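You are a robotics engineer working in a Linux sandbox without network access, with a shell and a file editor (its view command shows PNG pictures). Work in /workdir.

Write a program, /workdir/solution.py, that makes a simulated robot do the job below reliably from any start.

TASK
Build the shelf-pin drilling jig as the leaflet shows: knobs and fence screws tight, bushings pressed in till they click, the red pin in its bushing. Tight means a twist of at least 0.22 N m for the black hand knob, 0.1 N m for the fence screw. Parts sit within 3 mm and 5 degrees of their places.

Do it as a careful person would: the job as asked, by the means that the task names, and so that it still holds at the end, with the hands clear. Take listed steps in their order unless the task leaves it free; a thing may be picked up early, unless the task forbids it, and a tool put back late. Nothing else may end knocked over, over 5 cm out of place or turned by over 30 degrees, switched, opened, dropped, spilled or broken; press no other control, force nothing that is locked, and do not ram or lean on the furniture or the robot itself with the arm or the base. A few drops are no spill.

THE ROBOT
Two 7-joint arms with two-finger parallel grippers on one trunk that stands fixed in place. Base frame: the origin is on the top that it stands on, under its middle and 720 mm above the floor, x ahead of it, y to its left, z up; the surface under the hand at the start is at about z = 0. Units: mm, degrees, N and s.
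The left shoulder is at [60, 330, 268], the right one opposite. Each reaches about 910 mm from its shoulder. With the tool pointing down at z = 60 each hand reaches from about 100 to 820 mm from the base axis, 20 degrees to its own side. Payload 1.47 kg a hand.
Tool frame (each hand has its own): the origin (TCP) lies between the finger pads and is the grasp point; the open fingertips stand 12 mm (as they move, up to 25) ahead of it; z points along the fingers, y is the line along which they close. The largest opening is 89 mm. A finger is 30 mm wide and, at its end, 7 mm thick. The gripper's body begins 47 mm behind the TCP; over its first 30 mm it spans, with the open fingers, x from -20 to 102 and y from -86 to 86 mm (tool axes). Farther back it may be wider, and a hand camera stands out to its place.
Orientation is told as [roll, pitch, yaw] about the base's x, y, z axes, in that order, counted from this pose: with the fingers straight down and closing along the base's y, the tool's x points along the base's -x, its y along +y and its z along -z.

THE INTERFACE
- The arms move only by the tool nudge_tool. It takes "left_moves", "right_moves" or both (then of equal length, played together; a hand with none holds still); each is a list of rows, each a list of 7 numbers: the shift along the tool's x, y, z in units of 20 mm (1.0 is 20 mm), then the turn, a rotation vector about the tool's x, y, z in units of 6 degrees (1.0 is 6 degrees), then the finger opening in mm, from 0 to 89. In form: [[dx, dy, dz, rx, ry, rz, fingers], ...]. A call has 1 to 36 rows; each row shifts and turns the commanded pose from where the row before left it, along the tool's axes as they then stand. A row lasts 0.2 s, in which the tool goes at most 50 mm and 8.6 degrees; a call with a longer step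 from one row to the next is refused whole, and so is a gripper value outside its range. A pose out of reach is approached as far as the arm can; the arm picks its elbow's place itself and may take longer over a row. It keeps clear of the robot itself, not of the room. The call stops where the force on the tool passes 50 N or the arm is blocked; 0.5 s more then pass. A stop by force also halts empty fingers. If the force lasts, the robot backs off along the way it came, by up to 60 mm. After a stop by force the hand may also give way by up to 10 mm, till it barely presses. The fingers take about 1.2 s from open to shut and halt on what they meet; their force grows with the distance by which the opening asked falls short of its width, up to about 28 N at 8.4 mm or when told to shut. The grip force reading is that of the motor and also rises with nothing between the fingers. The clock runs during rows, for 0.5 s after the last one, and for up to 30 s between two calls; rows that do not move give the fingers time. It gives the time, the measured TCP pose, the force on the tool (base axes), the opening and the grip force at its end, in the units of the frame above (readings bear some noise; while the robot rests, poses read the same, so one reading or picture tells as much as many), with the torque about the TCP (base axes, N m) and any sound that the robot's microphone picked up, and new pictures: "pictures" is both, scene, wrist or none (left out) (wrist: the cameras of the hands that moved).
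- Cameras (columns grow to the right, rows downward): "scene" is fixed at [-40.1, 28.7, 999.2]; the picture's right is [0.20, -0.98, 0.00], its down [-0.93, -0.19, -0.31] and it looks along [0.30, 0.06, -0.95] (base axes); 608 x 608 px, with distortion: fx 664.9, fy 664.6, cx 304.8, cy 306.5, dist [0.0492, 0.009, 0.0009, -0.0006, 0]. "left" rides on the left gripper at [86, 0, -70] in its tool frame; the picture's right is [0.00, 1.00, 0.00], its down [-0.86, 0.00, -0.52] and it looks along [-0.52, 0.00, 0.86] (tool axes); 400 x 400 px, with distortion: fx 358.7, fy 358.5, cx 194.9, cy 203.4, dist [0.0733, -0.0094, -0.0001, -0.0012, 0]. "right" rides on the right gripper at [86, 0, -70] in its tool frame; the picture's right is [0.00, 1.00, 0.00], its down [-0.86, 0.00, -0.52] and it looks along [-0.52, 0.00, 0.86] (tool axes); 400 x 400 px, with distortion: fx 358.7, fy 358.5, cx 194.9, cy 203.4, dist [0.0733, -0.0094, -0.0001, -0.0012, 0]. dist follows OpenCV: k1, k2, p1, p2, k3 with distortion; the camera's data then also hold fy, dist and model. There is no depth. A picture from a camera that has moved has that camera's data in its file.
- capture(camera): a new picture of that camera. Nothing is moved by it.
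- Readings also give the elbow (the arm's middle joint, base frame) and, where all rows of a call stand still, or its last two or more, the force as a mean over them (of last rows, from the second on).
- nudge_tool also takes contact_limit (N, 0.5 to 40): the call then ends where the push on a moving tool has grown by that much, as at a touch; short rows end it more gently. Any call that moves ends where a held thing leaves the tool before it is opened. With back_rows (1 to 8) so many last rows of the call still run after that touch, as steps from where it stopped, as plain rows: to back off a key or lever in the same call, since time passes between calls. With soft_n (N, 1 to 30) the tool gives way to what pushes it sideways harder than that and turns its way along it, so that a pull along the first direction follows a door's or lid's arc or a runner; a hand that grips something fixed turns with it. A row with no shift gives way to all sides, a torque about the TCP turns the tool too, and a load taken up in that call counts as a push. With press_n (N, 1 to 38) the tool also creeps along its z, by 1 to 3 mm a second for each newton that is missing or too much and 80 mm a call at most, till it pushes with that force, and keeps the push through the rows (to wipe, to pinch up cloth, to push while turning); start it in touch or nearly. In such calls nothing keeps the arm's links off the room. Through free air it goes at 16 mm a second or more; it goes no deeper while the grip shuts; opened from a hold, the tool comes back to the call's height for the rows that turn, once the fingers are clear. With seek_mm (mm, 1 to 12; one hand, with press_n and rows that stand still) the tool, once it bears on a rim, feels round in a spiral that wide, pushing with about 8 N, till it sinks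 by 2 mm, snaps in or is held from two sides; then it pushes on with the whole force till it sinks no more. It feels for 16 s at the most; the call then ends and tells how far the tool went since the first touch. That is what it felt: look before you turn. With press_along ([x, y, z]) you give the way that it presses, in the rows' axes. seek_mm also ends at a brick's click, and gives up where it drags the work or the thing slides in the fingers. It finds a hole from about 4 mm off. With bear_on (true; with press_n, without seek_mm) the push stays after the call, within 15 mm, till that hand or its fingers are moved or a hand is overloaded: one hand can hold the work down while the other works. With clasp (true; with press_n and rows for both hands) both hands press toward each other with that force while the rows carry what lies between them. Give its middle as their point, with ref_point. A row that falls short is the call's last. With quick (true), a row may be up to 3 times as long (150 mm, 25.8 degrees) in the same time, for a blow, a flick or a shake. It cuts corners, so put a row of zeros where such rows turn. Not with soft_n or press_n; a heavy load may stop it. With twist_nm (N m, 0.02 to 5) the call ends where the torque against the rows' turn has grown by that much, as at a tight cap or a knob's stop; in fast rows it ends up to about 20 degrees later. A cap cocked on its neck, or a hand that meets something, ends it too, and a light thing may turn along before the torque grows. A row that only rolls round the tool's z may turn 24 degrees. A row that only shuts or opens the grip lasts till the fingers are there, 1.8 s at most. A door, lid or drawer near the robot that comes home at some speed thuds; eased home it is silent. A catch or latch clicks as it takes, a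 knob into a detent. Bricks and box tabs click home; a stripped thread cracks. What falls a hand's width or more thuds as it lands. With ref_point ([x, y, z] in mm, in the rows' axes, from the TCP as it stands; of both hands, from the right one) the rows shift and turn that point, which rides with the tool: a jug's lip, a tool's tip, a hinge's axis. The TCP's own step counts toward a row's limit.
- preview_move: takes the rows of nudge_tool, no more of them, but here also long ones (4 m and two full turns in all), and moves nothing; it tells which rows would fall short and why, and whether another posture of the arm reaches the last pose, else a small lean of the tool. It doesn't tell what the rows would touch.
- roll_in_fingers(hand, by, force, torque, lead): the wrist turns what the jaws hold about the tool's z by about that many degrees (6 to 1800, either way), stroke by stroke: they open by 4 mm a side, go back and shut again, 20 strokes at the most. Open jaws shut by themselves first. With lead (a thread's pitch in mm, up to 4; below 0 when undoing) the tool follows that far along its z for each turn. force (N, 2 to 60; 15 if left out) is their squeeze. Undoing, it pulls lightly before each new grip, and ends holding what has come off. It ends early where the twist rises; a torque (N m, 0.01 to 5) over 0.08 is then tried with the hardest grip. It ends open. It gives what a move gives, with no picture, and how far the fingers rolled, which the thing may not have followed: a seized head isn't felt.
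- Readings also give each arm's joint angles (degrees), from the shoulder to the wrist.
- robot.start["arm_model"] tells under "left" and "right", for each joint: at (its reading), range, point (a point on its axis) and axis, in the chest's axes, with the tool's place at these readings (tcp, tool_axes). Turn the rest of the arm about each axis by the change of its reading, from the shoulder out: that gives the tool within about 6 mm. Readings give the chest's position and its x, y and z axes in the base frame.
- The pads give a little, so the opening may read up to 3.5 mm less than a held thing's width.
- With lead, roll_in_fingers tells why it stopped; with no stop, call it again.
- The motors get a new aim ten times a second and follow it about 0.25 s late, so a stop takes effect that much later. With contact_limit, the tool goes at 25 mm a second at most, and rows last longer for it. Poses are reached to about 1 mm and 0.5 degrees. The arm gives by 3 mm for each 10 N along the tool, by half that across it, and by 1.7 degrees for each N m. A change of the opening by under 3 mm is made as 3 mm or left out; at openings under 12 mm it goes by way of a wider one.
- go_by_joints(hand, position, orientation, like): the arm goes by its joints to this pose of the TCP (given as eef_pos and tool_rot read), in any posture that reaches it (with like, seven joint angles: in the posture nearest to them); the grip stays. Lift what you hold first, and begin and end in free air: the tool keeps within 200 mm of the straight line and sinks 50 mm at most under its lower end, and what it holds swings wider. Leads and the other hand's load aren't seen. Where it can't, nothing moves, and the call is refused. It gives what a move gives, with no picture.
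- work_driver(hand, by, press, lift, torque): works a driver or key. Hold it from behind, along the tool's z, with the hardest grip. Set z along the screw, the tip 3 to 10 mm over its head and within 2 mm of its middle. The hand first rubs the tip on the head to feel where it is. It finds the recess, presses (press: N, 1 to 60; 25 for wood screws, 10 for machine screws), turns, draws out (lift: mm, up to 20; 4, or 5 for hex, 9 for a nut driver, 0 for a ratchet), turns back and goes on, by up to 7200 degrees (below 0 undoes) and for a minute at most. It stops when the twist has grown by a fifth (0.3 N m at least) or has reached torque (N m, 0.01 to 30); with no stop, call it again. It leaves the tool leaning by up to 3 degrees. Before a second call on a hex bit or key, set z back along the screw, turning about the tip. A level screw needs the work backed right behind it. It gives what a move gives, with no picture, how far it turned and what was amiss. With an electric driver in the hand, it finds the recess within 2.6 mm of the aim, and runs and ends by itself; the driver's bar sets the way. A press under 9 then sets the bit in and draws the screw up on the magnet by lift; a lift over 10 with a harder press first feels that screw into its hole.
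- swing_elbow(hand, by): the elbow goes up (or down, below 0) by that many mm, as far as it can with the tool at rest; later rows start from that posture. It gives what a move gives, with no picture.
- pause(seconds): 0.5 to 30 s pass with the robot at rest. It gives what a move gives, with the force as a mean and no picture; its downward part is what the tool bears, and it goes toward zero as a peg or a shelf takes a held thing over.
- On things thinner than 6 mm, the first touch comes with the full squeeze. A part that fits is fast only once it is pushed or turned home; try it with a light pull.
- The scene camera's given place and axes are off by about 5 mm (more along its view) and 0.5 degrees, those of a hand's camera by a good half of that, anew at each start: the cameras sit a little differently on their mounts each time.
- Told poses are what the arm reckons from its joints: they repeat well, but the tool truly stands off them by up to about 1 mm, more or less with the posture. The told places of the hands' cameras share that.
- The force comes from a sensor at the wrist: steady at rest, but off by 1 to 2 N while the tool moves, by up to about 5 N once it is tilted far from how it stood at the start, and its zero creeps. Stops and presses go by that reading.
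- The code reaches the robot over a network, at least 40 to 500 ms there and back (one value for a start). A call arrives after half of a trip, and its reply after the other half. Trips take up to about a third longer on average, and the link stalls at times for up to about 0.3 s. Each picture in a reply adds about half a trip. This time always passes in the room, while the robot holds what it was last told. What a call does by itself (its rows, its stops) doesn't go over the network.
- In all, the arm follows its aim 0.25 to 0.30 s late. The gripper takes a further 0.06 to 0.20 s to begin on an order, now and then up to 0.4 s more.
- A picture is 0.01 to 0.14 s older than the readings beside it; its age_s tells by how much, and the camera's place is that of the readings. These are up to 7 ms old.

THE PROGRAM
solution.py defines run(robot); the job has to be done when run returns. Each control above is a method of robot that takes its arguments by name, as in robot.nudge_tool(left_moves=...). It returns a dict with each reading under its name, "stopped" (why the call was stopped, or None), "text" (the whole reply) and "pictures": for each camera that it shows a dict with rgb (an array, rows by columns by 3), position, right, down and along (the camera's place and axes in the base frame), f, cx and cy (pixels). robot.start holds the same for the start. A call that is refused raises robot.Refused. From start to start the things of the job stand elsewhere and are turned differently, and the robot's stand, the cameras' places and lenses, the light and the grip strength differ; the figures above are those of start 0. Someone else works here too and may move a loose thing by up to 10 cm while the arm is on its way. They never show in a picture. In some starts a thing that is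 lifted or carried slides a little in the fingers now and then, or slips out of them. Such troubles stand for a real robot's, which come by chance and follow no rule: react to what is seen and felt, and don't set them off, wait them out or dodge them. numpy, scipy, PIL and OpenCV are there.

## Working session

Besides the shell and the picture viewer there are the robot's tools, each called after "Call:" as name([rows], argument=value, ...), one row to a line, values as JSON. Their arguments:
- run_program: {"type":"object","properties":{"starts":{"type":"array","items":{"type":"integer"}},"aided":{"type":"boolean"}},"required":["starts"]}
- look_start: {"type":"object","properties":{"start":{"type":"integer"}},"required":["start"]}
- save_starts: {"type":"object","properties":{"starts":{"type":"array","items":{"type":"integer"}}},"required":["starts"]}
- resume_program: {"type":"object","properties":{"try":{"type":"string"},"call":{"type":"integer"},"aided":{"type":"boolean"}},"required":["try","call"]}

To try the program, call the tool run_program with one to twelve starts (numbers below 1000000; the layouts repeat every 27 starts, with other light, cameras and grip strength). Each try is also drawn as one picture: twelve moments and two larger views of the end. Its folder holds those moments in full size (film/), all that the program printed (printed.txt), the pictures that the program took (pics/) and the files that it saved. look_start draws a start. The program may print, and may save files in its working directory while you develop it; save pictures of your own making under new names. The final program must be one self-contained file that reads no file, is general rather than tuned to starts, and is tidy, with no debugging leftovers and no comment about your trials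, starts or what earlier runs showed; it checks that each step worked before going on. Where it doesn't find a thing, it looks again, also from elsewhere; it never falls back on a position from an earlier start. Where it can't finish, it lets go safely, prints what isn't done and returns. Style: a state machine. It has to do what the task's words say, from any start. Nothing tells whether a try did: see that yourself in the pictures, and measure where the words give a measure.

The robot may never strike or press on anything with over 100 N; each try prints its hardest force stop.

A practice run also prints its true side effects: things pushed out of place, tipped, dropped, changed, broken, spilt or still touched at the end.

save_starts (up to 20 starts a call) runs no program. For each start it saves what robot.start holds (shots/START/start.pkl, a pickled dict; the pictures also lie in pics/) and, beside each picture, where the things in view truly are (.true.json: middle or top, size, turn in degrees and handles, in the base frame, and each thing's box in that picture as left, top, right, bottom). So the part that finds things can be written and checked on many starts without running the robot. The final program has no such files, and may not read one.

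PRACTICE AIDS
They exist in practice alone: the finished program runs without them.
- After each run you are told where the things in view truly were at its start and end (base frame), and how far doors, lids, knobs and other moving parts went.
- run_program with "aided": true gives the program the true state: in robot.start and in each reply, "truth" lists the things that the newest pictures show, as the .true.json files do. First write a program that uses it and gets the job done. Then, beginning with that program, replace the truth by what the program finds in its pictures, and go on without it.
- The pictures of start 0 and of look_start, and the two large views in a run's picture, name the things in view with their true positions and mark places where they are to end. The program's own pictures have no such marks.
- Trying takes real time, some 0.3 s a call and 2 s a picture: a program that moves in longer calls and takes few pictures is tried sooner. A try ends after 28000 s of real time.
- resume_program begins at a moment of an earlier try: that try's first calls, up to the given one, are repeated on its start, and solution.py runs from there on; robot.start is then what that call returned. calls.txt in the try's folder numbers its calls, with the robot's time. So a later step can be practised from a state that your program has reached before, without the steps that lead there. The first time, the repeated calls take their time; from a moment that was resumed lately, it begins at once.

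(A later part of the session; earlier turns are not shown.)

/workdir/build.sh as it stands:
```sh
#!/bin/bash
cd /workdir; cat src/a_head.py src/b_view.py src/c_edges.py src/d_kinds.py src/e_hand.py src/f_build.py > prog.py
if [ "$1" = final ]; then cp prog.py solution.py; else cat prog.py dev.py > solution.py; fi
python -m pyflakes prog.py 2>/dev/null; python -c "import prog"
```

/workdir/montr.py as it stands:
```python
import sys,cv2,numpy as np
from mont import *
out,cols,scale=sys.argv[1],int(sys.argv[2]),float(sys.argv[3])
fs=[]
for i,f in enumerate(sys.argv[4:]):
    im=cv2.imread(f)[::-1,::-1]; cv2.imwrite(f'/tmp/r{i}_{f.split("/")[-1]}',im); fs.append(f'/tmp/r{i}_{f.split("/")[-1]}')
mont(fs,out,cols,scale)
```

Call:
run_program(starts=[412,413,414,415,416,417,418,419,420,421,422,423])

```text
start 412: the program ran to its end; ended at 1515 s after 775 calls; force stops 0; side effects: none; picture: runs/072_start412/film.png
truly, at the start (base frame, mm): jig base middle [270.0, 60.0, 37.0], turned -90.0 degrees; guide bar middle [374.0, 84.0, 9.0], turned -91.0 degrees; jig fence middle [436.0, 5.0, 10.0], turned -81.0 degrees; jig spacer middle [461.0, 176.0, 10.0], turned -96.0 degrees; fender washer middle [254.0, -165.0, 29.0], turned -90.0 degrees; jig spacer middle [371.0, 365.0, 10.0], turned -106.0 degrees; fender washer middle [250.0, -205.0, 19.0], turned -90.0 degrees; index pin middle [306.0, -245.0, 26.0], turned -90.0 degrees; drill bushing middle [254.0, 365.0, 21.0], turned -90.0 degrees; drill bushing middle [254.0, 315.0, 21.0], turned -90.0 degrees; drill bushing middle [254.0, 265.0, 21.0], turned -90.0 degrees; drill bushing middle [306.0, 365.0, 21.0], turned -90.0 degrees; drill bushing middle [306.0, 315.0, 21.0], turned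 -90.0 degrees; drill bushing middle [306.0, 265.0, 21.0], turned -90.0 degrees; black hand knob middle [375.0, 290.0, 11.0], turned -122.0 degrees; fence screw middle [306.0, -145.0, 21.0], turned -90.0 degrees
truly, at the end (base frame, mm): jig base middle [272.0, 61.0, 37.0], turned -93.0 degrees; guide bar middle [250.0, 61.0, 47.0], turned -93.0 degrees; jig fence middle [297.0, 59.0, 24.0], turned -93.0 degrees; index pin middle [254.0, 141.0, 59.0], turned -93.0 degrees; drill bushing middle [246.0, -19.0, 53.0], turned -92.0 degrees; drill bushing middle [250.0, 77.0, 53.0], turned -73.0 degrees; drill bushing middle [247.0, 13.0, 53.0], turned -93.0 degrees; drill bushing middle [249.0, 45.0, 53.0], turned -93.0 degrees; drill bushing middle [254.0, 141.0, 53.0], turned -116.0 degrees; drill bushing middle [252.0, 109.0, 53.0], turned -94.0 degrees; black hand knob middle [256.0, 187.0, 69.0], turned -165.0 degrees; fence screw middle [293.0, -11.0, 21.0], turned -168.0 degrees; black hand knob middle [243.0, -63.0, 69.0], turned -133.0 degrees; fence screw middle [300.0, 129.0, 21.0], turned -170.0 degrees; pressure bar middle [283.0, 520.0, 15.0], turned -90.0 degrees; chest side middle [114.0, -661.0, 70.0], turned -90.0 degrees
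The jig is built.

start 413: the program ran to its end; ended at 1480 s after 802 calls; force stops 0; side effects: none; picture: runs/072_start413/film.png
truly, at the start (base frame, mm): jig base middle [270.0, 60.0, 37.0], turned -90.0 degrees; guide bar middle [385.0, 32.0, 9.0], turned -90.0 degrees; jig fence middle [440.0, 55.0, 10.0], turned -91.0 degrees; jig spacer middle [424.0, 216.0, 10.0], turned -109.0 degrees; fender washer middle [250.0, -181.0, 24.0], turned -101.0 degrees; jig spacer middle [368.0, 292.0, 10.0], turned -116.0 degrees; fender washer middle [254.0, -225.0, 29.0], turned -90.0 degrees; index pin middle [306.0, -245.0, 26.0], turned -90.0 degrees; drill bushing middle [254.0, 315.0, 21.0], turned -90.0 degrees; drill bushing middle [254.0, 265.0, 21.0], turned -90.0 degrees; drill bushing middle [306.0, 365.0, 21.0], turned -90.0 degrees; drill bushing middle [306.0, 315.0, 21.0], turned -90.0 degrees; drill bushing middle [306.0, 265.0, 21.0], turned -90.0 degrees; black hand knob middle [368.0, 221.0, 11.0], turned -91.0 degrees; black hand knob middle [461.0, 382.0, 11.0], turned -57.0 degrees; jig leaflet middle [568.0, 17.0, 133.0], turned -90.0 degrees
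truly, at the end (base frame, mm): jig base middle [272.0, 63.0, 37.0], turned -90.0 degrees; guide bar middle [250.0, 63.0, 47.0], turned -90.0 degrees; jig fence middle [297.0, 63.0, 24.0], turned -90.0 degrees; index pin middle [250.0, 142.0, 59.0], turned -89.0 degrees; drill bushing middle [250.0, -17.0, 53.0], turned -89.0 degrees; drill bushing middle [250.0, 15.0, 53.0], turned -90.0 degrees; drill bushing middle [250.0, 79.0, 53.0], turned -90.0 degrees; drill bushing middle [250.0, 47.0, 53.0], turned -90.0 degrees; drill bushing middle [250.0, 111.0, 53.0], turned -90.0 degrees; drill bushing middle [250.0, 143.0, 53.0], turned -91.0 degrees; black hand knob middle [250.0, 189.0, 69.0], turned -138.0 degrees; fence screw middle [297.0, -7.0, 21.0], turned -179.0 degrees; black hand knob middle [250.0, -62.0, 69.0], turned -104.0 degrees; fence screw middle [297.0, 133.0, 21.0], turned -165.0 degrees; pressure bar middle [283.0, 520.0, 15.0], turned -90.0 degrees; maple strip middle [280.0, 570.0, 16.0], turned -91.0 degrees
start knob 1: the fingers missed the knob
The jig is built.

start 414: the program ran to its end; ended at 2061 s after 971 calls; force stops 0; side effects: none; picture: runs/072_start414/film.png
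truly, at the start (base frame, mm): jig base middle [270.0, 60.0, 37.0], turned -90.0 degrees; guide bar middle [383.0, 44.0, 9.0], turned -95.0 degrees; jig fence middle [446.0, 93.0, 10.0], turned -91.0 degrees; jig spacer middle [365.0, 237.0, 10.0], turned -91.0 degrees; fender washer middle [252.0, -150.0, 24.0], turned -92.0 degrees; jig spacer middle [383.0, 370.0, 10.0], turned -89.0 degrees; fender washer middle [260.0, -240.0, 24.0], turned -85.0 degrees; index pin middle [306.0, -245.0, 26.0], turned -90.0 degrees; drill bushing middle [254.0, 365.0, 21.0], turned -90.0 degrees; drill bushing middle [254.0, 315.0, 21.0], turned -90.0 degrees; drill bushing middle [254.0, 265.0, 21.0], turned -90.0 degrees; drill bushing middle [306.0, 365.0, 21.0], turned -90.0 degrees; drill bushing middle [306.0, 315.0, 21.0], turned -90.0 degrees; drill bushing middle [306.0, 265.0, 21.0], turned -90.0 degrees; black hand knob middle [354.0, 319.0, 11.0], turned -87.0 degrees; fence screw middle [306.0, -145.0, 21.0], turned -90.0 degrees
truly, at the end (base frame, mm): jig base middle [270.0, 61.0, 37.0], turned -90.0 degrees; guide bar middle [248.0, 61.0, 47.0], turned -90.0 degrees; jig fence middle [295.0, 61.0, 24.0], turned -91.0 degrees; index pin middle [248.0, 141.0, 59.0], turned -90.0 degrees; drill bushing middle [248.0, 77.0, 53.0], turned -90.0 degrees; drill bushing middle [248.0, 13.0, 53.0], turned -91.0 degrees; drill bushing middle [248.0, 141.0, 53.0], turned -90.0 degrees; drill bushing middle [248.0, 45.0, 53.0], turned -89.0 degrees; drill bushing middle [248.0, -19.0, 53.0], turned -90.0 degrees; drill bushing middle [248.0, 109.0, 53.0], turned -90.0 degrees; black hand knob middle [247.0, -64.0, 69.0], turned -36.0 degrees; fence screw middle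 [294.0, -9.0, 21.0], turned -165.0 degrees; black hand knob middle [249.0, 187.0, 69.0], turned -126.0 degrees; fence screw middle [296.0, 131.0, 21.0], turned -164.0 degrees; pressure bar middle [283.0, 520.0, 15.0], turned -90.0 degrees; chest side middle [114.0, -661.0, 70.0], turned -90.0 degrees
fit spacer 1: the fingers missed the spacer
press in bushing 1: the bushing has slipped from the fingers
The jig is built.

start 415: the program ran to its end; ended at 1413 s after 760 calls; force stops 0; side effects: none; picture: runs/072_start415/film.png
truly, at the start (base frame, mm): jig base middle [270.0, 60.0, 37.0], turned -90.0 degrees; guide bar middle [365.0, 46.0, 9.0], turned -90.0 degrees; jig fence middle [426.0, 55.0, 10.0], turned -87.0 degrees; jig spacer middle [373.0, 293.0, 10.0], turned -114.0 degrees; fender washer middle [254.0, -165.0, 29.0], turned -90.0 degrees; jig spacer middle [348.0, 356.0, 10.0], turned -70.0 degrees; fender washer middle [252.0, -208.0, 24.0], turned -99.0 degrees; index pin middle [306.0, -245.0, 26.0], turned -90.0 degrees; drill bushing middle [254.0, 365.0, 21.0], turned -90.0 degrees; drill bushing middle [254.0, 315.0, 21.0], turned -90.0 degrees; drill bushing middle [254.0, 265.0, 21.0], turned -90.0 degrees; drill bushing middle [306.0, 365.0, 21.0], turned -90.0 degrees; drill bushing middle [306.0, 315.0, 21.0], turned -90.0 degrees; drill bushing middle [306.0, 265.0, 21.0], turned -90.0 degrees; black hand knob middle [430.0, 193.0, 11.0], turned -115.0 degrees; fence screw middle [306.0, -145.0, 21.0], turned -90.0 degrees
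truly, at the end (base frame, mm): jig base middle [273.0, 55.0, 37.0], turned -89.0 degrees; guide bar middle [252.0, 54.0, 47.0], turned -89.0 degrees; jig fence middle [298.0, 55.0, 24.0], turned -89.0 degrees; index pin middle [251.0, 134.0, 59.0], turned -90.0 degrees; drill bushing middle [251.0, 102.0, 53.0], turned -89.0 degrees; drill bushing middle [253.0, -26.0, 53.0], turned -90.0 degrees; drill bushing middle [251.0, 70.0, 53.0], turned -98.0 degrees; drill bushing middle [252.0, 6.0, 53.0], turned -106.0 degrees; drill bushing middle [252.0, 38.0, 53.0], turned -89.0 degrees; drill bushing middle [250.0, 134.0, 53.0], turned -92.0 degrees; black hand knob middle [250.0, 180.0, 69.0], turned -156.0 degrees; fence screw middle [298.0, 125.0, 21.0], turned -166.0 degrees; black hand knob middle [252.0, -70.0, 69.0], turned -136.0 degrees; fence screw middle [299.0, -15.0, 21.0], turned -163.0 degrees; pressure bar middle [283.0, 520.0, 15.0], turned -90.0 degrees; maple strip middle [280.0, 570.0, 16.0], turned -91.0 degrees
The jig is built.

start 416: the program ran to its end; ended at 1497 s after 782 calls; force stops 0; side effects: none; picture: runs/072_start416/film.png
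truly, at the start (base frame, mm): jig base middle [270.0, 60.0, 37.0], turned -90.0 degrees; guide bar middle [384.0, 47.0, 9.0], turned -91.0 degrees; jig fence middle [440.0, 77.0, 10.0], turned -92.0 degrees; jig spacer middle [365.0, 276.0, 10.0], turned -98.0 degrees; fender washer middle [254.0, -165.0, 29.0], turned -90.0 degrees; jig spacer middle [376.0, 334.0, 10.0], turned -87.0 degrees; fender washer middle [254.0, -225.0, 29.0], turned -90.0 degrees; index pin middle [306.0, -245.0, 26.0], turned -90.0 degrees; drill bushing middle [254.0, 365.0, 21.0], turned -90.0 degrees; drill bushing middle [254.0, 315.0, 21.0], turned -90.0 degrees; drill bushing middle [254.0, 265.0, 21.0], turned -90.0 degrees; drill bushing middle [306.0, 365.0, 21.0], turned -90.0 degrees; drill bushing middle [306.0, 315.0, 21.0], turned -90.0 degrees; drill bushing middle [306.0, 265.0, 21.0], turned -90.0 degrees; black hand knob middle [424.0, 230.0, 11.0], turned -106.0 degrees; fence screw middle [306.0, -145.0, 21.0], turned -90.0 degrees
truly, at the end (base frame, mm): jig base middle [273.0, 67.0, 37.0], turned -94.0 degrees; guide bar middle [251.0, 68.0, 47.0], turned -94.0 degrees; jig fence middle [298.0, 66.0, 24.0], turned -94.0 degrees; index pin middle [257.0, 148.0, 59.0], turned -94.0 degrees; drill bushing middle [255.0, 116.0, 53.0], turned -94.0 degrees; drill bushing middle [245.0, -12.0, 53.0], turned -94.0 degrees; drill bushing middle [252.0, 84.0, 53.0], turned -94.0 degrees; drill bushing middle [257.0, 148.0, 53.0], turned -94.0 degrees; drill bushing middle [250.0, 52.0, 53.0], turned -94.0 degrees; drill bushing middle [248.0, 20.0, 53.0], turned -93.0 degrees; black hand knob middle [259.0, 194.0, 69.0], turned -151.0 degrees; fence screw middle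 [293.0, -4.0, 21.0], turned -168.0 degrees; black hand knob middle [241.0, -55.0, 69.0], turned -139.0 degrees; fence screw middle [303.0, 135.0, 21.0], turned -169.0 degrees; pressure bar middle [283.0, 520.0, 15.0], turned -90.0 degrees; maple strip middle [280.0, 570.0, 16.0], turned -91.0 degrees
fit spacer 2: the spacer has slipped from the fingers
The jig is built.

start 417: the program ran to its end; ended at 1384 s after 769 calls; force stops 0; side effects: none; picture: runs/072_start417/film.png
truly, at the start (base frame, mm): jig base middle [270.0, 60.0, 37.0], turned -90.0 degrees; guide bar middle [367.0, 69.0, 9.0], turned -89.0 degrees; jig fence middle [429.0, 81.0, 10.0], turned -85.0 degrees; jig spacer middle [355.0, 252.0, 10.0], turned -80.0 degrees; fender washer middle [254.0, -180.0, 25.0], turned -86.0 degrees; jig spacer middle [371.0, 389.0, 10.0], turned -104.0 degrees; fender washer middle [254.0, -225.0, 29.0], turned -90.0 degrees; index pin middle [306.0, -245.0, 26.0], turned -90.0 degrees; drill bushing middle [254.0, 365.0, 21.0], turned -90.0 degrees; drill bushing middle [254.0, 315.0, 21.0], turned -90.0 degrees; drill bushing middle [254.0, 265.0, 21.0], turned -90.0 degrees; drill bushing middle [306.0, 365.0, 21.0], turned -90.0 degrees; drill bushing middle [306.0, 315.0, 21.0], turned -90.0 degrees; drill bushing middle [306.0, 265.0, 21.0], turned -90.0 degrees; black hand knob middle [431.0, 265.0, 11.0], turned -76.0 degrees; fence screw middle [306.0, -145.0, 21.0], turned -90.0 degrees
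truly, at the end (base frame, mm): jig base middle [271.0, 58.0, 37.0], turned -91.0 degrees; guide bar middle [249.0, 58.0, 47.0], turned -90.0 degrees; jig fence middle [296.0, 58.0, 24.0], turned -90.0 degrees; index pin middle [249.0, 138.0, 59.0], turned -91.0 degrees; drill bushing middle [248.0, -22.0, 53.0], turned -90.0 degrees; drill bushing middle [248.0, 10.0, 53.0], turned -90.0 degrees; drill bushing middle [249.0, 42.0, 53.0], turned -90.0 degrees; drill bushing middle [249.0, 74.0, 53.0], turned -90.0 degrees; drill bushing middle [249.0, 106.0, 53.0], turned -90.0 degrees; drill bushing middle [249.0, 138.0, 53.0], turned -92.0 degrees; black hand knob middle [249.0, 184.0, 69.0], turned -123.0 degrees; fence screw middle [296.0, 128.0, 21.0], turned -164.0 degrees; black hand knob middle [247.0, -66.0, 69.0], turned -137.0 degrees; fence screw middle [295.0, -12.0, 21.0], turned -165.0 degrees; pressure bar middle [283.0, 520.0, 15.0], turned -90.0 degrees; chest side middle [114.0, -661.0, 70.0], turned -90.0 degrees
The jig is built.

start 418: the program ran to its end; ended at 1214 s after 596 calls; force stops 0; side effects: none; picture: runs/072_start418/film.png
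truly, at the start (base frame, mm): jig base middle [270.0, 60.0, 37.0], turned -90.0 degrees; guide bar middle [372.0, 91.0, 9.0], turned -93.0 degrees; jig fence middle [439.0, 29.0, 10.0], turned -87.0 degrees; jig spacer middle [443.0, 169.0, 10.0], turned -77.0 degrees; fender washer middle [248.0, -184.0, 19.0], turned -92.0 degrees; jig spacer middle [378.0, 269.0, 10.0], turned -63.0 degrees; fender washer middle [261.0, -240.0, 24.0], turned -87.0 degrees; index pin middle [306.0, -245.0, 26.0], turned -90.0 degrees; drill bushing middle [254.0, 365.0, 21.0], turned -90.0 degrees; drill bushing middle [254.0, 315.0, 21.0], turned -90.0 degrees; drill bushing middle [254.0, 265.0, 21.0], turned -90.0 degrees; drill bushing middle [306.0, 365.0, 21.0], turned -90.0 degrees; drill bushing middle [306.0, 315.0, 21.0], turned -90.0 degrees; drill bushing middle [306.0, 265.0, 21.0], turned -90.0 degrees; black hand knob middle [454.0, 254.0, 11.0], turned -112.0 degrees; fence screw middle [306.0, -145.0, 21.0], turned -90.0 degrees
truly, at the end (base frame, mm): jig base middle [271.0, 60.0, 37.0], turned -90.0 degrees; guide bar middle [249.0, 60.0, 47.0], turned -90.0 degrees; jig fence middle [439.0, 29.0, 10.0], turned -87.0 degrees; jig spacer middle [250.0, 185.0, 28.0], turned -76.0 degrees; fender washer middle [247.0, -64.0, 57.0], turned -63.0 degrees; drill bushing middle [254.0, 365.0, 21.0], turned -90.0 degrees; drill bushing middle [254.0, 315.0, 21.0], turned -90.0 degrees; drill bushing middle [254.0, 265.0, 21.0], turned -90.0 degrees; drill bushing middle [306.0, 365.0, 21.0], turned -90.0 degrees; drill bushing middle [306.0, 315.0, 21.0], turned -90.0 degrees; fence screw middle [306.0, -145.0, 21.0], turned -90.0 degrees; orange electric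 screwdriver middle [404.0, -202.0, 159.0], turned -90.0 degrees; chest side middle [114.0, -661.0, 70.0], turned -90.0 degrees; chest top middle [287.0, -740.0, 21.0], turned -89.0 degrees
fit washer 2: the fingers missed the washer
fit washer 2: the fingers missed the washer
fit washer 2: the right hand did not get to its place
fit washer 2: the left hand did not get to its place
fit washer 2: the fingers missed the washer
fit washer 2: the fingers missed the washer
fit washer 2: the right hand did not get to its place
fit washer 2: the left hand did not get to its place
recover: the left hand did not get to its place
recover: the left hand did not get to its place
recover: the left hand did not get to its place
recover: the left hand did not get to its place
give up: the left hand did not get to its place
Not done: "fit washer 2" and all that follows it.

start 419: the program ran to its end; ended at 1947 s after 1054 calls; force stops 0; side effects: none; picture: runs/072_start419/film.png
truly, at the start (base frame, mm): jig base middle [270.0, 60.0, 37.0], turned -90.0 degrees; guide bar middle [378.0, 57.0, 9.0], turned -95.0 degrees; jig fence middle [455.0, 54.0, 10.0], turned -95.0 degrees; jig spacer middle [352.0, 242.0, 10.0], turned -87.0 degrees; fender washer middle [267.0, -185.0, 19.0], turned -94.0 degrees; jig spacer middle [367.0, 397.0, 10.0], turned -93.0 degrees; fender washer middle [254.0, -225.0, 29.0], turned -90.0 degrees; index pin middle [306.0, -245.0, 26.0], turned -90.0 degrees; drill bushing middle [254.0, 365.0, 21.0], turned -90.0 degrees; drill bushing middle [254.0, 315.0, 21.0], turned -90.0 degrees; drill bushing middle [254.0, 265.0, 21.0], turned -90.0 degrees; drill bushing middle [306.0, 365.0, 21.0], turned -90.0 degrees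; drill bushing middle [306.0, 315.0, 21.0], turned -90.0 degrees; drill bushing middle [306.0, 265.0, 21.0], turned -90.0 degrees; black hand knob middle [456.0, 188.0, 11.0], turned -88.0 degrees; fence screw middle [306.0, -145.0, 21.0], turned -90.0 degrees
truly, at the end (base frame, mm): jig base middle [266.0, 56.0, 37.0], turned -93.0 degrees; guide bar middle [243.0, 57.0, 47.0], turned -93.0 degrees; jig fence middle [290.0, 55.0, 24.0], turned -93.0 degrees; jig spacer middle [250.0, 182.0, 28.0], turned -150.0 degrees; fender washer middle [250.0, 182.0, 57.0], turned -51.0 degrees; fender washer middle [237.0, -68.0, 57.0], turned -77.0 degrees; index pin middle [247.0, 136.0, 59.0], turned -93.0 degrees; drill bushing middle [241.0, 9.0, 53.0], turned -93.0 degrees; drill bushing middle [244.0, 73.0, 53.0], turned -93.0 degrees; drill bushing middle [247.0, 137.0, 53.0], turned -116.0 degrees; drill bushing middle [239.0, -23.0, 53.0], turned -93.0 degrees; drill bushing middle [243.0, 41.0, 53.0], turned -92.0 degrees; drill bushing middle [246.0, 105.0, 53.0], turned -93.0 degrees; black hand knob middle [250.0, 182.0, 69.0], turned -129.0 degrees; fence screw middle [287.0, -15.0, 21.0], turned 31.0 degrees; black hand knob middle [237.0, -68.0, 69.0], turned -87.0 degrees
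fit spacer 1: the fingers missed the spacer
press in bushing 6: the bushing has slipped from the fingers
press in bushing 6: the bushing does not go from hand to hand
set screw 2: the screw has slipped from the fingers
The jig is built.

start 420: the program ran to its end; ended at 1715 s after 785 calls; force stops 0; side effects: none; picture: runs/072_start420/film.png
truly, at the start (base frame, mm): jig base middle [270.0, 60.0, 37.0], turned -90.0 degrees; guide bar middle [379.0, 64.0, 9.0], turned -85.0 degrees; jig fence middle [436.0, 87.0, 10.0], turned -90.0 degrees; jig spacer middle [377.0, 296.0, 10.0], turned -79.0 degrees; fender washer middle [259.0, -184.0, 19.0], turned -87.0 degrees; jig spacer middle [348.0, 246.0, 10.0], turned -92.0 degrees; fender washer middle [254.0, -225.0, 29.0], turned -90.0 degrees; index pin middle [306.0, -245.0, 26.0], turned -90.0 degrees; drill bushing middle [254.0, 365.0, 21.0], turned -90.0 degrees; drill bushing middle [254.0, 315.0, 21.0], turned -90.0 degrees; drill bushing middle [254.0, 265.0, 21.0], turned -90.0 degrees; drill bushing middle [306.0, 365.0, 21.0], turned -90.0 degrees; drill bushing middle [306.0, 315.0, 21.0], turned -90.0 degrees; drill bushing middle [306.0, 265.0, 21.0], turned -90.0 degrees; black hand knob middle [440.0, 269.0, 11.0], turned -90.0 degrees; fence screw middle [306.0, -145.0, 21.0], turned -90.0 degrees
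truly, at the end (base frame, mm): jig base middle [270.0, 53.0, 37.0], turned -95.0 degrees; guide bar middle [248.0, 54.0, 47.0], turned -94.0 degrees; jig fence middle [295.0, 51.0, 24.0], turned -95.0 degrees; index pin middle [254.0, 134.0, 59.0], turned -97.0 degrees; drill bushing middle [245.0, 6.0, 53.0], turned -93.0 degrees; drill bushing middle [242.0, -25.0, 53.0], turned -103.0 degrees; drill bushing middle [249.0, 70.0, 53.0], turned -92.0 degrees; drill bushing middle [252.0, 102.0, 53.0], turned -94.0 degrees; drill bushing middle [247.0, 38.0, 53.0], turned -92.0 degrees; drill bushing middle [254.0, 134.0, 53.0], turned -95.0 degrees; black hand knob middle [258.0, 180.0, 69.0], turned -134.0 degrees; fence screw middle [301.0, 121.0, 21.0], turned 173.0 degrees; black hand knob middle [238.0, -70.0, 69.0], turned -109.0 degrees; fence screw middle [289.0, -19.0, 21.0], turned -169.0 degrees; pressure bar middle [283.0, 520.0, 15.0], turned -90.0 degrees; chest side middle [114.0, -661.0, 70.0], turned -90.0 degrees
The jig is built.

start 421: the program ran to its end; ended at 1981 s after 906 calls; force stops 0; side effects: none; picture: runs/072_start421/film.png
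truly, at the start (base frame, mm): jig base middle [270.0, 60.0, 37.0], turned -90.0 degrees; guide bar middle [368.0, 70.0, 9.0], turned -92.0 degrees; jig fence middle [430.0, 29.0, 10.0], turned -88.0 degrees; jig spacer middle [370.0, 295.0, 10.0], turned -105.0 degrees; fender washer middle [254.0, -165.0, 29.0], turned -90.0 degrees; jig spacer middle [370.0, 383.0, 10.0], turned -69.0 degrees; fender washer middle [254.0, -225.0, 29.0], turned -90.0 degrees; index pin middle [306.0, -245.0, 26.0], turned -90.0 degrees; drill bushing middle [254.0, 365.0, 21.0], turned -90.0 degrees; drill bushing middle [254.0, 315.0, 21.0], turned -90.0 degrees; drill bushing middle [254.0, 265.0, 21.0], turned -90.0 degrees; drill bushing middle [306.0, 365.0, 21.0], turned -90.0 degrees; drill bushing middle [306.0, 315.0, 21.0], turned -90.0 degrees; drill bushing middle [306.0, 265.0, 21.0], turned -90.0 degrees; black hand knob middle [431.0, 247.0, 11.0], turned -100.0 degrees; fence screw middle [306.0, -145.0, 21.0], turned -90.0 degrees
truly, at the end (base frame, mm): jig base middle [274.0, 72.0, 37.0], turned -91.0 degrees; guide bar middle [252.0, 71.0, 47.0], turned -91.0 degrees; jig fence middle [299.0, 71.0, 24.0], turned -91.0 degrees; index pin middle [254.0, 151.0, 59.0], turned -91.0 degrees; drill bushing middle [252.0, 87.0, 53.0], turned -91.0 degrees; drill bushing middle [252.0, 55.0, 53.0], turned -91.0 degrees; drill bushing middle [250.0, -9.0, 53.0], turned -91.0 degrees; drill bushing middle [254.0, 151.0, 53.0], turned -115.0 degrees; drill bushing middle [251.0, 23.0, 53.0], turned -91.0 degrees; drill bushing middle [253.0, 119.0, 53.0], turned -114.0 degrees; black hand knob middle [254.0, 197.0, 69.0], turned -141.0 degrees; fence screw middle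 [300.0, 141.0, 21.0], turned -164.0 degrees; black hand knob middle [248.0, -53.0, 69.0], turned -103.0 degrees; fence screw middle [297.0, 1.0, 21.0], turned -166.0 degrees; pressure bar middle [283.0, 520.0, 15.0], turned -90.0 degrees; maple strip middle [280.0, 570.0, 16.0], turned -91.0 degrees
fit guide bar 1: the fingers do not get round the guide bar
fit fence 1: the fence has slipped from the fingers
The jig is built.

start 422: the program ran to its end; ended at 3140 s after 1458 calls; force stops 0; side effects: none; picture: runs/072_start422/film.png
truly, at the start (base frame, mm): jig base middle [270.0, 60.0, 37.0], turned -90.0 degrees; guide bar middle [366.0, 76.0, 9.0], turned -89.0 degrees; jig fence middle [425.0, 119.0, 10.0], turned -98.0 degrees; jig spacer middle [369.0, 271.0, 10.0], turned -74.0 degrees; fender washer middle [252.0, -182.0, 24.0], turned -83.0 degrees; jig spacer middle [354.0, 370.0, 10.0], turned -74.0 degrees; fender washer middle [269.0, -222.0, 24.0], turned -89.0 degrees; index pin middle [306.0, -245.0, 26.0], turned -90.0 degrees; drill bushing middle [254.0, 365.0, 21.0], turned -90.0 degrees; drill bushing middle [254.0, 315.0, 21.0], turned -90.0 degrees; drill bushing middle [254.0, 265.0, 21.0], turned -90.0 degrees; drill bushing middle [306.0, 365.0, 21.0], turned -90.0 degrees; drill bushing middle [306.0, 315.0, 21.0], turned -90.0 degrees; drill bushing middle [306.0, 265.0, 21.0], turned -90.0 degrees; black hand knob middle [465.0, 287.0, 11.0], turned -91.0 degrees; fence screw middle [306.0, -145.0, 21.0], turned -90.0 degrees
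truly, at the end (base frame, mm): jig base middle [276.0, 68.0, 37.0], turned -93.0 degrees; guide bar middle [254.0, 69.0, 47.0], turned -93.0 degrees; jig fence middle [301.0, 67.0, 24.0], turned -93.0 degrees; index pin middle [258.0, 149.0, 59.0], turned -94.0 degrees; drill bushing middle [255.0, 85.0, 53.0], turned -91.0 degrees; drill bushing middle [251.0, 21.0, 53.0], turned -93.0 degrees; drill bushing middle [258.0, 149.0, 53.0], turned -93.0 degrees; drill bushing middle [250.0, -11.0, 53.0], turned -93.0 degrees; drill bushing middle [253.0, 53.0, 53.0], turned -93.0 degrees; drill bushing middle [256.0, 117.0, 53.0], turned -81.0 degrees; black hand knob middle [260.0, 195.0, 69.0], turned 179.0 degrees; fence screw middle [298.0, -3.0, 21.0], turned -167.0 degrees; black hand knob middle [248.0, -55.0, 69.0], turned -116.0 degrees; fence screw middle [305.0, 137.0, 21.0], turned -171.0 degrees; pressure bar middle [283.0, 520.0, 15.0], turned -90.0 degrees; maple strip middle [280.0, 570.0, 16.0], turned -91.0 degrees
fit spacer 1: the spacer has slipped from the fingers
fit spacer 1: the spacer has slipped from the fingers
fit guide bar 1: the guide bar has slipped from the fingers
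fit washer 2: the fingers missed the leaning washer
fit fence 1: the fence has slipped from the fingers
fit fence 1: the fence does not come upright
fit fence 1: the fence has slipped from the fingers
The jig is built.

start 423: the program ran to its end; ended at 1278 s after 717 calls; force stops 0; side effects: none; picture: runs/072_start423/film.png
truly, at the start (base frame, mm): jig base middle [270.0, 60.0, 37.0], turned -90.0 degrees; guide bar middle [374.0, 89.0, 9.0], turned -92.0 degrees; jig fence middle [464.0, 99.0, 10.0], turned -95.0 degrees; jig spacer middle [353.0, 278.0, 10.0], turned -93.0 degrees; fender washer middle [254.0, -165.0, 29.0], turned -90.0 degrees; jig spacer middle [349.0, 345.0, 10.0], turned -69.0 degrees; fender washer middle [254.0, -225.0, 29.0], turned -90.0 degrees; index pin middle [306.0, -245.0, 26.0], turned -90.0 degrees; drill bushing middle [254.0, 365.0, 21.0], turned -90.0 degrees; drill bushing middle [254.0, 315.0, 21.0], turned -90.0 degrees; drill bushing middle [254.0, 265.0, 21.0], turned -90.0 degrees; drill bushing middle [306.0, 365.0, 21.0], turned -90.0 degrees; drill bushing middle [306.0, 315.0, 21.0], turned -90.0 degrees; drill bushing middle [306.0, 265.0, 21.0], turned -90.0 degrees; black hand knob middle [407.0, 287.0, 11.0], turned -93.0 degrees; fence screw middle [306.0, -145.0, 21.0], turned -90.0 degrees
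truly, at the end (base frame, mm): jig base middle [267.0, 67.0, 37.0], turned -94.0 degrees; guide bar middle [245.0, 68.0, 47.0], turned -94.0 degrees; jig fence middle [291.0, 66.0, 24.0], turned -94.0 degrees; index pin middle [250.0, 148.0, 59.0], turned -94.0 degrees; drill bushing middle [239.0, -11.0, 53.0], turned -94.0 degrees; drill bushing middle [241.0, 21.0, 53.0], turned -94.0 degrees; drill bushing middle [243.0, 52.0, 53.0], turned -94.0 degrees; drill bushing middle [246.0, 84.0, 53.0], turned -94.0 degrees; drill bushing middle [250.0, 148.0, 53.0], turned -94.0 degrees; drill bushing middle [248.0, 116.0, 53.0], turned -94.0 degrees; black hand knob middle [254.0, 194.0, 69.0], turned -134.0 degrees; fence screw middle [297.0, 135.0, 21.0], turned -169.0 degrees; black hand knob middle [235.0, -56.0, 69.0], turned -90.0 degrees; fence screw middle [286.0, -4.0, 21.0], turned -169.0 degrees; pressure bar middle [283.0, 520.0, 15.0], turned -90.0 degrees; maple strip middle [280.0, 570.0, 16.0], turned -91.0 degrees
The jig is built.
```

View /workdir/runs/072_start418/film.png

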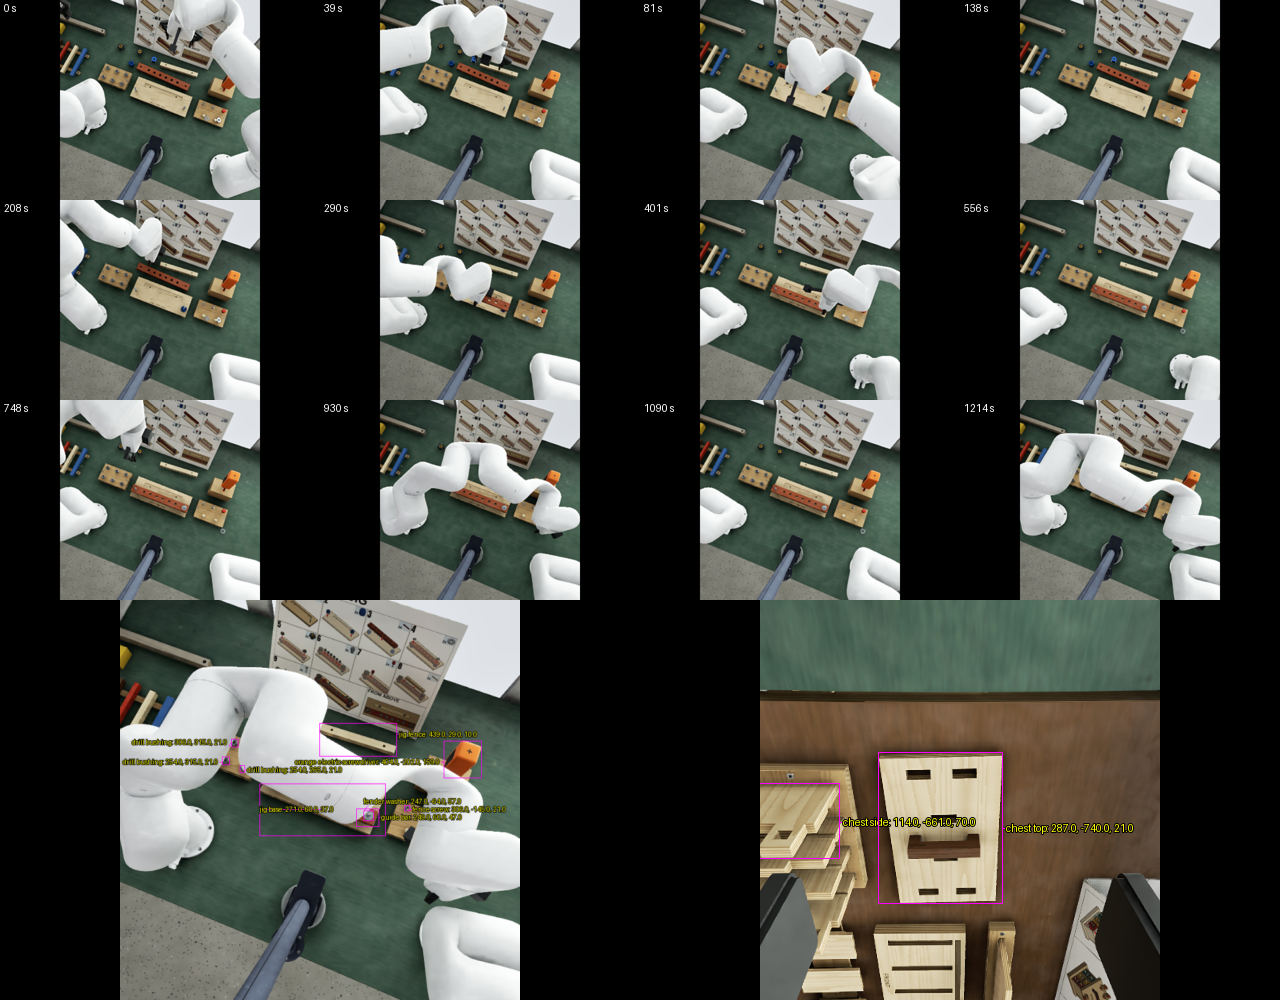

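```bash
cd /workdir; ls runs/072_start418 runs/072_start418/film; ls runs/072_start418/pics | wc -l; head -c 1500 runs/072_start418/calls.txt; echo; wc runs/072_start418/calls.txt; cat dev.py res.py
```

```text
runs/072_start418:
calls.txt
film
film.png
pics
printed.txt
solution.py

runs/072_start418/film:
00_0s.png
01_39s.png
02_81s.png
03_138s.png
04_208s.png
05_290s.png
06_401s.png
07_556s.png
08_748s.png
09_930s.png
10_1090s.png
11_1214s.png
360
1 4.7 s nudge_tool
2 8.4 s nudge_tool
3 10.1 s go_by_joints
4 13.4 s nudge_tool
5 13.7 s capture
6 19.1 s nudge_tool
7 19.3 s capture
8 23.1 s nudge_tool
9 23.2 s capture
10 27.0 s nudge_tool
11 27.2 s capture
12 31.0 s nudge_tool
13 31.1 s capture
14 33.3 s nudge_tool
15 33.5 s capture
16 39.5 s nudge_tool
17 39.6 s capture
18 44.6 s nudge_tool
19 47.9 s nudge_tool
20 49.4 s nudge_tool
21 53.9 s nudge_tool
22 59.0 s nudge_tool
23 59.2 s capture
24 63.0 s nudge_tool
25 63.1 s capture
26 66.9 s nudge_tool
27 67.0 s capture
28 71.0 s nudge_tool
29 71.2 s capture
30 75.3 s nudge_tool
31 75.5 s capture
32 81.5 s nudge_tool
33 81.7 s capture
34 86.6 s nudge_tool
35 90.1 s nudge_tool
36 91.6 s nudge_tool
37 96.9 s nudge_tool
38 98.1 s go_by_joints
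39 100.3 s nudge_tool
40 100.4 s capture
41 102.4 s nudge_tool
42 102.6 s capture
43 104.6 s nudge_tool
44 104.8 s capture
45 107.3 s nudge_tool
46 107.5 s capture
47 109.3 s nudge_tool
48 109.4 s capture
49 113.2 s nudge_tool
50 113.4 s capture
51 116.3 s nudge_tool
52 116.5 s capture
53 119.7 s nudge_tool
54 119.9 s capture
55 122.7 s nudge_tool
56 124.0 s go_by_joints
57 126.2 s nudge_tool
58 126.4 s capture
59 129.0 s nudge_tool
60 129.2 s capture
61 131.2 s nudge_tool
62 131.3 s capture
63 135.1 s nudge_tool
64 135.3 s capture
65 138.2 s nudge_tool
66 138.4 s capture
67 141.6 s nudge_tool
68 141.7 s capture
69 157.7 s nudge_tool
70 159.1 s go_by_joints
71 162.9 s nudge_tool
72 163.1 s capture
73 164.5 s nudge_tool
74 164.7 s capture

  596  2384 13168 runs/072_start418/calls.txt


# ======== development wrapper
import pickle as _pk, time as _time, traceback as _tb
_run=run
def run(robot):
    f=open('trace.txt','w'); G=globals(); S={'n':0,'t':0,'pic':0,'T':{}}; views=[]
    def log(*a): print(*a,file=f,flush=True)
    def fm(a,d=1): return '['+' '.join(f'{x:.{d}f}' for x in np.ravel(a))+']'
    def truth(r):
        for t in r.get('truth',[]):
            key=(t['name'],tuple(t['centre']),t.get('tilt'))
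            if key not in S['T']: S['T'][key]=1; log('      T',t['name'],t['centre'],t.get('yaw'),t.get('tilt'))
    class P:
        start=robot.start; Refused=robot.Refused
        def __getattr__(s,name):
            def call(**kw):
                r=getattr(robot,name)(**kw); S['n']+=1
                if name=='capture': S['pic']+=1; truth(r); return r
                if name=='preview_move': return r
                h='left' if 'left_moves' in kw else 'right' if 'right_moves' in kw else kw.get('hand'); S['t']=r['time_s']
                import sys; fr=sys._getframe(1); names=[]
                while fr and len(names)<3:
                    if fr.f_code.co_name not in('play','w','<lambda>','<listcomp>','follow','glide'): names.append(fr.f_code.co_name)
                    fr=fr.f_back
                log(f"#{S['n']} {r['time_s']:.0f} {h[0]} {names[1]}.{names[0]}",fm(r[h+'_eef_pos']),fm(r[h+'_tool_rot']),'F'+fm(r[h+'_contact_force']),'Tz%.2f'%r[h+'_wrist_torque'][2],'w',r[h+'_gripper_width'],'J'+fm(np.array(r[h+'_joint angles'])[[0,2,4]],0),r.get('heard',''),('STOP '+r['stopped'][:150]) if r['stopped'] else '')
                known=('time_s','stopped','text','pictures','truth','heard','chest position','chest axes')
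                extra={k:v for k,v in r.items() if k not in known and not k.startswith(('left','right','stop'))}
                if extra: log('      X',extra)
                if name=='work_driver' or (kw.get('twist_nm') and not r['stopped'] and r['time_s']-S.get('t0',0)<2.5): log(r['text'][:200],'...',r['text'][r['text'].find('chest axes'):])
                S['t0']=r['time_s']
                return r
            return call
    _look=Hand.look
    def look(h):
        v=_look(h); v.n=S['pic']; views.append(dict(n=v.n,call=S['n'],side=h.side,cor=h.correction,tcp=v.tcp,tool=v.tool,blocks=[tuple(b) for b in v.blocks],width=float(h.width),state=S.get('state'),load=h.load and (h.load.kind.name,h.load.offset,h.load.skew)))
        log('   look',v.n); return v
    Hand.look=look
    _fit=G['fit']
    def fit(vs,outlines,pose,*a,**k):
        p,q=_fit(vs,outlines,pose,*a,**k)
        import sys; fr=sys._getframe(1); n=fr.f_code.co_name
        if n=='measured': n=fr.f_locals['self'].kind.name+'/'+fr.f_back.f_code.co_name
        if n=='fit_jig': n=fr.f_back.f_code.co_name
        if n=='<genexpr>': n='held'
        if not n.endswith(('find','<listcomp>','leaning_washer','spot_jig')): log('   fit',n,[v.n for v in vs],fm(p,2),'d',fm(p[:3]-np.array(pose[:3]),2),'%.2f'%q)
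        return p,q
    G['fit']=fit
    _find=G['find']
    def find(kind,vs,*a,**k):
        T=_find(kind,vs,*a,**k); log('   find',kind.name,[v.n for v in vs],*['%s%s %.2f*%.2f'%(fm(t.pose),'L' if t.kind is LEANING_WASHER else '',t.share,t.score) for t in T[:8]]); return T
    G['find']=find
    _ff=G['fit_fallen']
    def fit_fallen(kind,vs,place,floor,step,blocks):
        t=_ff(kind,vs,place,floor,step,blocks)
        if t.score>0.35 or step<1: log('   fallen',kind.name,[v.n for v in vs] if step<1 else '',fm(t.middle),'head %.0f tilt %.0f q %.2f'%(t.pose[2],t.tilt,t.score))
        return t
    G['fit_fallen']=fit_fallen
    _cal=Hand.calibrate
    def cal(h,vs,c): _cal(h,vs,c); log('   cal',fm(c[:3]),fm(np.degrees(c[3:])),fm(h.bias,2),fm(h.lens_to_tcp,2))
    Hand.calibrate=cal
    _carry=Builder.carry_to; dropped=set()
    def carry_to(b,hand,seat):
        import zlib; name=S['state']; rng=np.random.default_rng([zlib.crc32(name.encode()),int(abs(b.bench[0]*1000+b.bench[1]*100)),SEED])
        p=max([v for k,v in DROP.items() if k in name]+[0])
        if name not in dropped and rng.random()<p:
            dropped.add(name); log('   DROP',name); goal=b.pose_of(seat)[:2]
            hand.slide(LOW,30)
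            path=hand.line([((*goal,LOW),hand.yaw)],40)[:8]; k=rng.integers(0,min(3,len(path))); rows=[]
            for i,(place,axes) in enumerate(path[:k+2]+path[:k+2][-1:]*6):
                rows.append([float(v) for v in (*(hand.axes.T@(place-hand.aim)/20),0,0,0,hand.load.width+9 if k<=i<k+3 else 0)]); hand.aim=place
            hand.note(b.robot.nudge_tool(**{f"{hand.side}_moves":rows}),True)
        return _carry(b,hand,seat)
    Builder.carry_to=carry_to
    import io as _io, base64 as _b64
    names={}
    for k,v in list(G.items()):
        if isinstance(v,(Kind,Seat)) or (isinstance(v,type) and k in ('Thing','Hand','Load','Block','Trouble','OutOfReach','Seat')): names[k]=v
        elif k.endswith('_SEATS'): names.update({f'{k}{i}':x for i,x in enumerate(v)})
    ids={id(v):k for k,v in names.items()}
    class Pk(_pk.Pickler):
        def persistent_id(s,o):
            if isinstance(o,View):
                if o.n not in firsts:
                    firsts[o.n]=({**o.picture,'rgb':cv2.imencode('.png',np.asarray(o.picture['rgb'],np.uint8))[1].tobytes()},o.tcp,o.tool,o.eye,o.axes); _pk.dump(firsts,open('firsts.pkl','wb'))
                return ('view',o.n)
            return 'robot' if isinstance(o,P) else ids.get(id(o))
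    firsts={}
    def unview(n):
        pic,tcp,tool,eye,axes=_pk.loads(_b64.b64decode(FIRSTS))[n]; pic['rgb']=cv2.imdecode(np.frombuffer(pic['rgb'],np.uint8),1)
        v=View(pic,np.zeros(6),tcp,tool,[]); v.eye,v.axes,v.n=eye,axes,n; return v
    class Up(_pk.Unpickler):
        def persistent_load(s,k): return S['P'] if k=='robot' else unview(k[1]) if isinstance(k,tuple) else names[k]
    def save(b,name):
        if b.troubles: name+='+%d'%len(b.troubles)
        for h in (b.left,b.right): h.reply={k:v for k,v in h.reply.items() if k not in ('pictures','truth','arm_model')}
        o=_io.BytesIO(); Pk(o).dump(b.__dict__); saved[name]=(S['n'],_b64.b64encode(o.getvalue()).decode()); _pk.dump(saved,open('states.pkl','wb'))
    saved={}
    if RESUME:
        S['n']=RESUME[1]; _init=Builder.__init__
        def init(b,r): _init(b,r); b.__dict__.update(Up(_io.BytesIO(_b64.b64decode(RESUME[2]))).load())
        Builder.__init__=init
    _states=Builder.states
    def states(b):
        A=_states(b); S['b']=b
        if RESUME: K=list(A); A={k:A[k] for k in K[K.index(RESUME[0].split('+')[0]):]}; '+' in RESUME[0] and dropped.add(RESUME[0].split('+')[0])
        def wrapd(name,fn):
            def w():
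                log('==',name,'call',S['n'],'t',S['t']); S['state']=name
                save(b,name)
                if name==STOP_AT: raise SystemExit
                if any(k in name for k in SKIP): return
                if DROP and len(b.troubles)>=5: log('!! GIVEUP',name); b.give_up(); return
                try: fn()
                except Exception as e: log('!!',name,repr(e)); raise
            return w
        return {k:wrapd(k,v) for k,v in A.items()}
    Builder.states=states
    truth(robot.start); t0=_time.process_time()
    S['P']=P()
    try: _run(S['P'])
    except SystemExit: pass
    except Exception: log(_tb.format_exc()); print(_tb.format_exc()[-600:])
    _pk.dump(views,open('views.pkl','wb')); print('calls',S['n'],'t',S['t'],'cpu %.0f'%(_time.process_time()-t0))
STOP_AT=None; RESUME=None; DROP={}; SEED=0; SKIP=()
import sys,pickle,os
# res.py run "state" ["stop state"]
os.system('/workdir/build.sh'); n,b=pickle.load(open(f'/workdir/runs/{sys.argv[1]}/states.pkl','rb'))[sys.argv[2]]
open('/workdir/solution.py','a').write(f"\nRESUME=({sys.argv[2]!r},{n},{b!r})\nSTOP_AT={(sys.argv[3] if len(sys.argv)>3 else None)!r}\n"); print('call',n)

import base64
f=f'/workdir/runs/{sys.argv[1]}/firsts.pkl'
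if os.path.exists(f): open('/workdir/solution.py','a').write(f"FIRSTS={base64.b64encode(open(f,'rb').read())!r}\n")
```

```bash
cd /workdir; cat pic.sh; ls runs/072_start418/pics | head -8; awk '$2>370 && $2<570' runs/072_start418/calls.txt | tr '\n' ';' | sed 's/nudge_tool/n/g; s/capture/CAP/g'; echo; grep -n capture runs/072_start418/calls.txt | awk '{print NR, $1, $2}' | awk '$3>370 && $3<570' | tr '\n' ';'
```

```text
#!/bin/bash
# pic.sh run cols scale n1 n2 ... -> montage of the looks with these numbers
r=$1; c=$2; s=$3; shift 3; F=()
for n in "$@"; do F+=("runs/$r/pics/$(ls runs/$r/pics | grep png | grep -v '^000' | sort -n | sed -n ${n}p)"); done
echo ${F[@]} | sed 's/runs[^ ]*pics.//g'; python montr.py m1.png $c $s "${F[@]}"
000_left.json
000_left.png
000_right.json
000_right.png
000_scene.json
000_scene.png
007_left.json
007_left.png
203 371.1 s n;204 371.3 s CAP;205 373.8 s n;206 374.7 s n;207 376.9 s n;208 378.4 s n;209 380.5 s n;210 383.4 s n;211 383.6 s CAP;212 385.4 s n;213 386.3 s n;214 387.2 s n;215 388.1 s n;216 388.9 s n;217 393.7 s n;218 395.3 s n;219 396.6 s n;220 397.9 s n;221 398.9 s n;222 400.4 s n;223 400.6 s CAP;224 405.3 s n;225 407.6 s go_by_joints;226 411.7 s n;227 412.0 s CAP;228 413.3 s n;229 413.5 s CAP;230 416.8 s n;231 418.3 s n;232 419.3 s n;233 420.1 s n;234 421.0 s n;235 425.2 s n;236 427.5 s n;237 428.8 s n;238 430.1 s n;239 432.9 s n;240 433.1 s CAP;241 434.5 s n;242 434.7 s CAP;243 437.4 s n;244 438.9 s n;245 439.9 s n;246 444.2 s n;247 446.5 s n;248 447.8 s n;249 449.1 s n;250 451.1 s n;251 451.3 s CAP;252 452.7 s n;253 452.9 s CAP;254 456.4 s n;255 457.9 s n;256 462.0 s n;257 467.8 s n;258 469.1 s n;259 470.4 s n;260 474.9 s n;261 475.0 s CAP;262 476.4 s n;263 476.5 s CAP;264 479.0 s n;265 480.5 s n;266 485.1 s n;267 488.5 s n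;268 489.8 s n;269 491.1 s n;270 493.0 s n;271 494.7 s go_by_joints;272 495.8 s n;273 496.0 s CAP;274 497.3 s n;275 497.5 s CAP;276 500.7 s n;277 501.9 s go_by_joints;278 503.2 s n;279 504.6 s n;280 505.5 s n;281 509.8 s n;282 511.5 s n;283 512.8 s n;284 514.1 s n;285 516.9 s n;286 518.0 s n;287 518.2 s CAP;288 519.6 s n;289 519.7 s CAP;290 522.7 s n;291 524.2 s n;292 528.4 s n;293 530.5 s n;294 531.7 s n;295 533.0 s n;296 535.3 s n;297 536.4 s n;298 536.6 s CAP;299 537.9 s n;300 538.1 s CAP;301 540.9 s n;302 542.0 s n;303 542.2 s CAP;304 543.8 s n;305 543.9 s CAP;306 545.8 s n;307 546.8 s n;308 548.4 s n;309 549.6 s n;310 552.9 s n;311 556.4 s n;312 558.8 s go_by_joints;313 562.1 s n;314 562.3 s CAP;315 569.1 s n;316 569.2 s CAP;
48 204:204 371.3;49 211:211 383.6;50 223:223 400.6;51 227:227 412.0;52 229:229 413.5;53 240:240 433.1;54 242:242 434.7;55 251:251 451.3;56 253:253 452.9;57 261:261 475.0;58 263:263 476.5;59 273:273 496.0;60 275:275 497.5;61 287:287 518.2;62 289:289 519.7;63 298:298 536.6;64 300:300 538.1;65 303:303 542.2;66 305:305 543.9;67 314:314 562.3;68 316:316 569.2;
```

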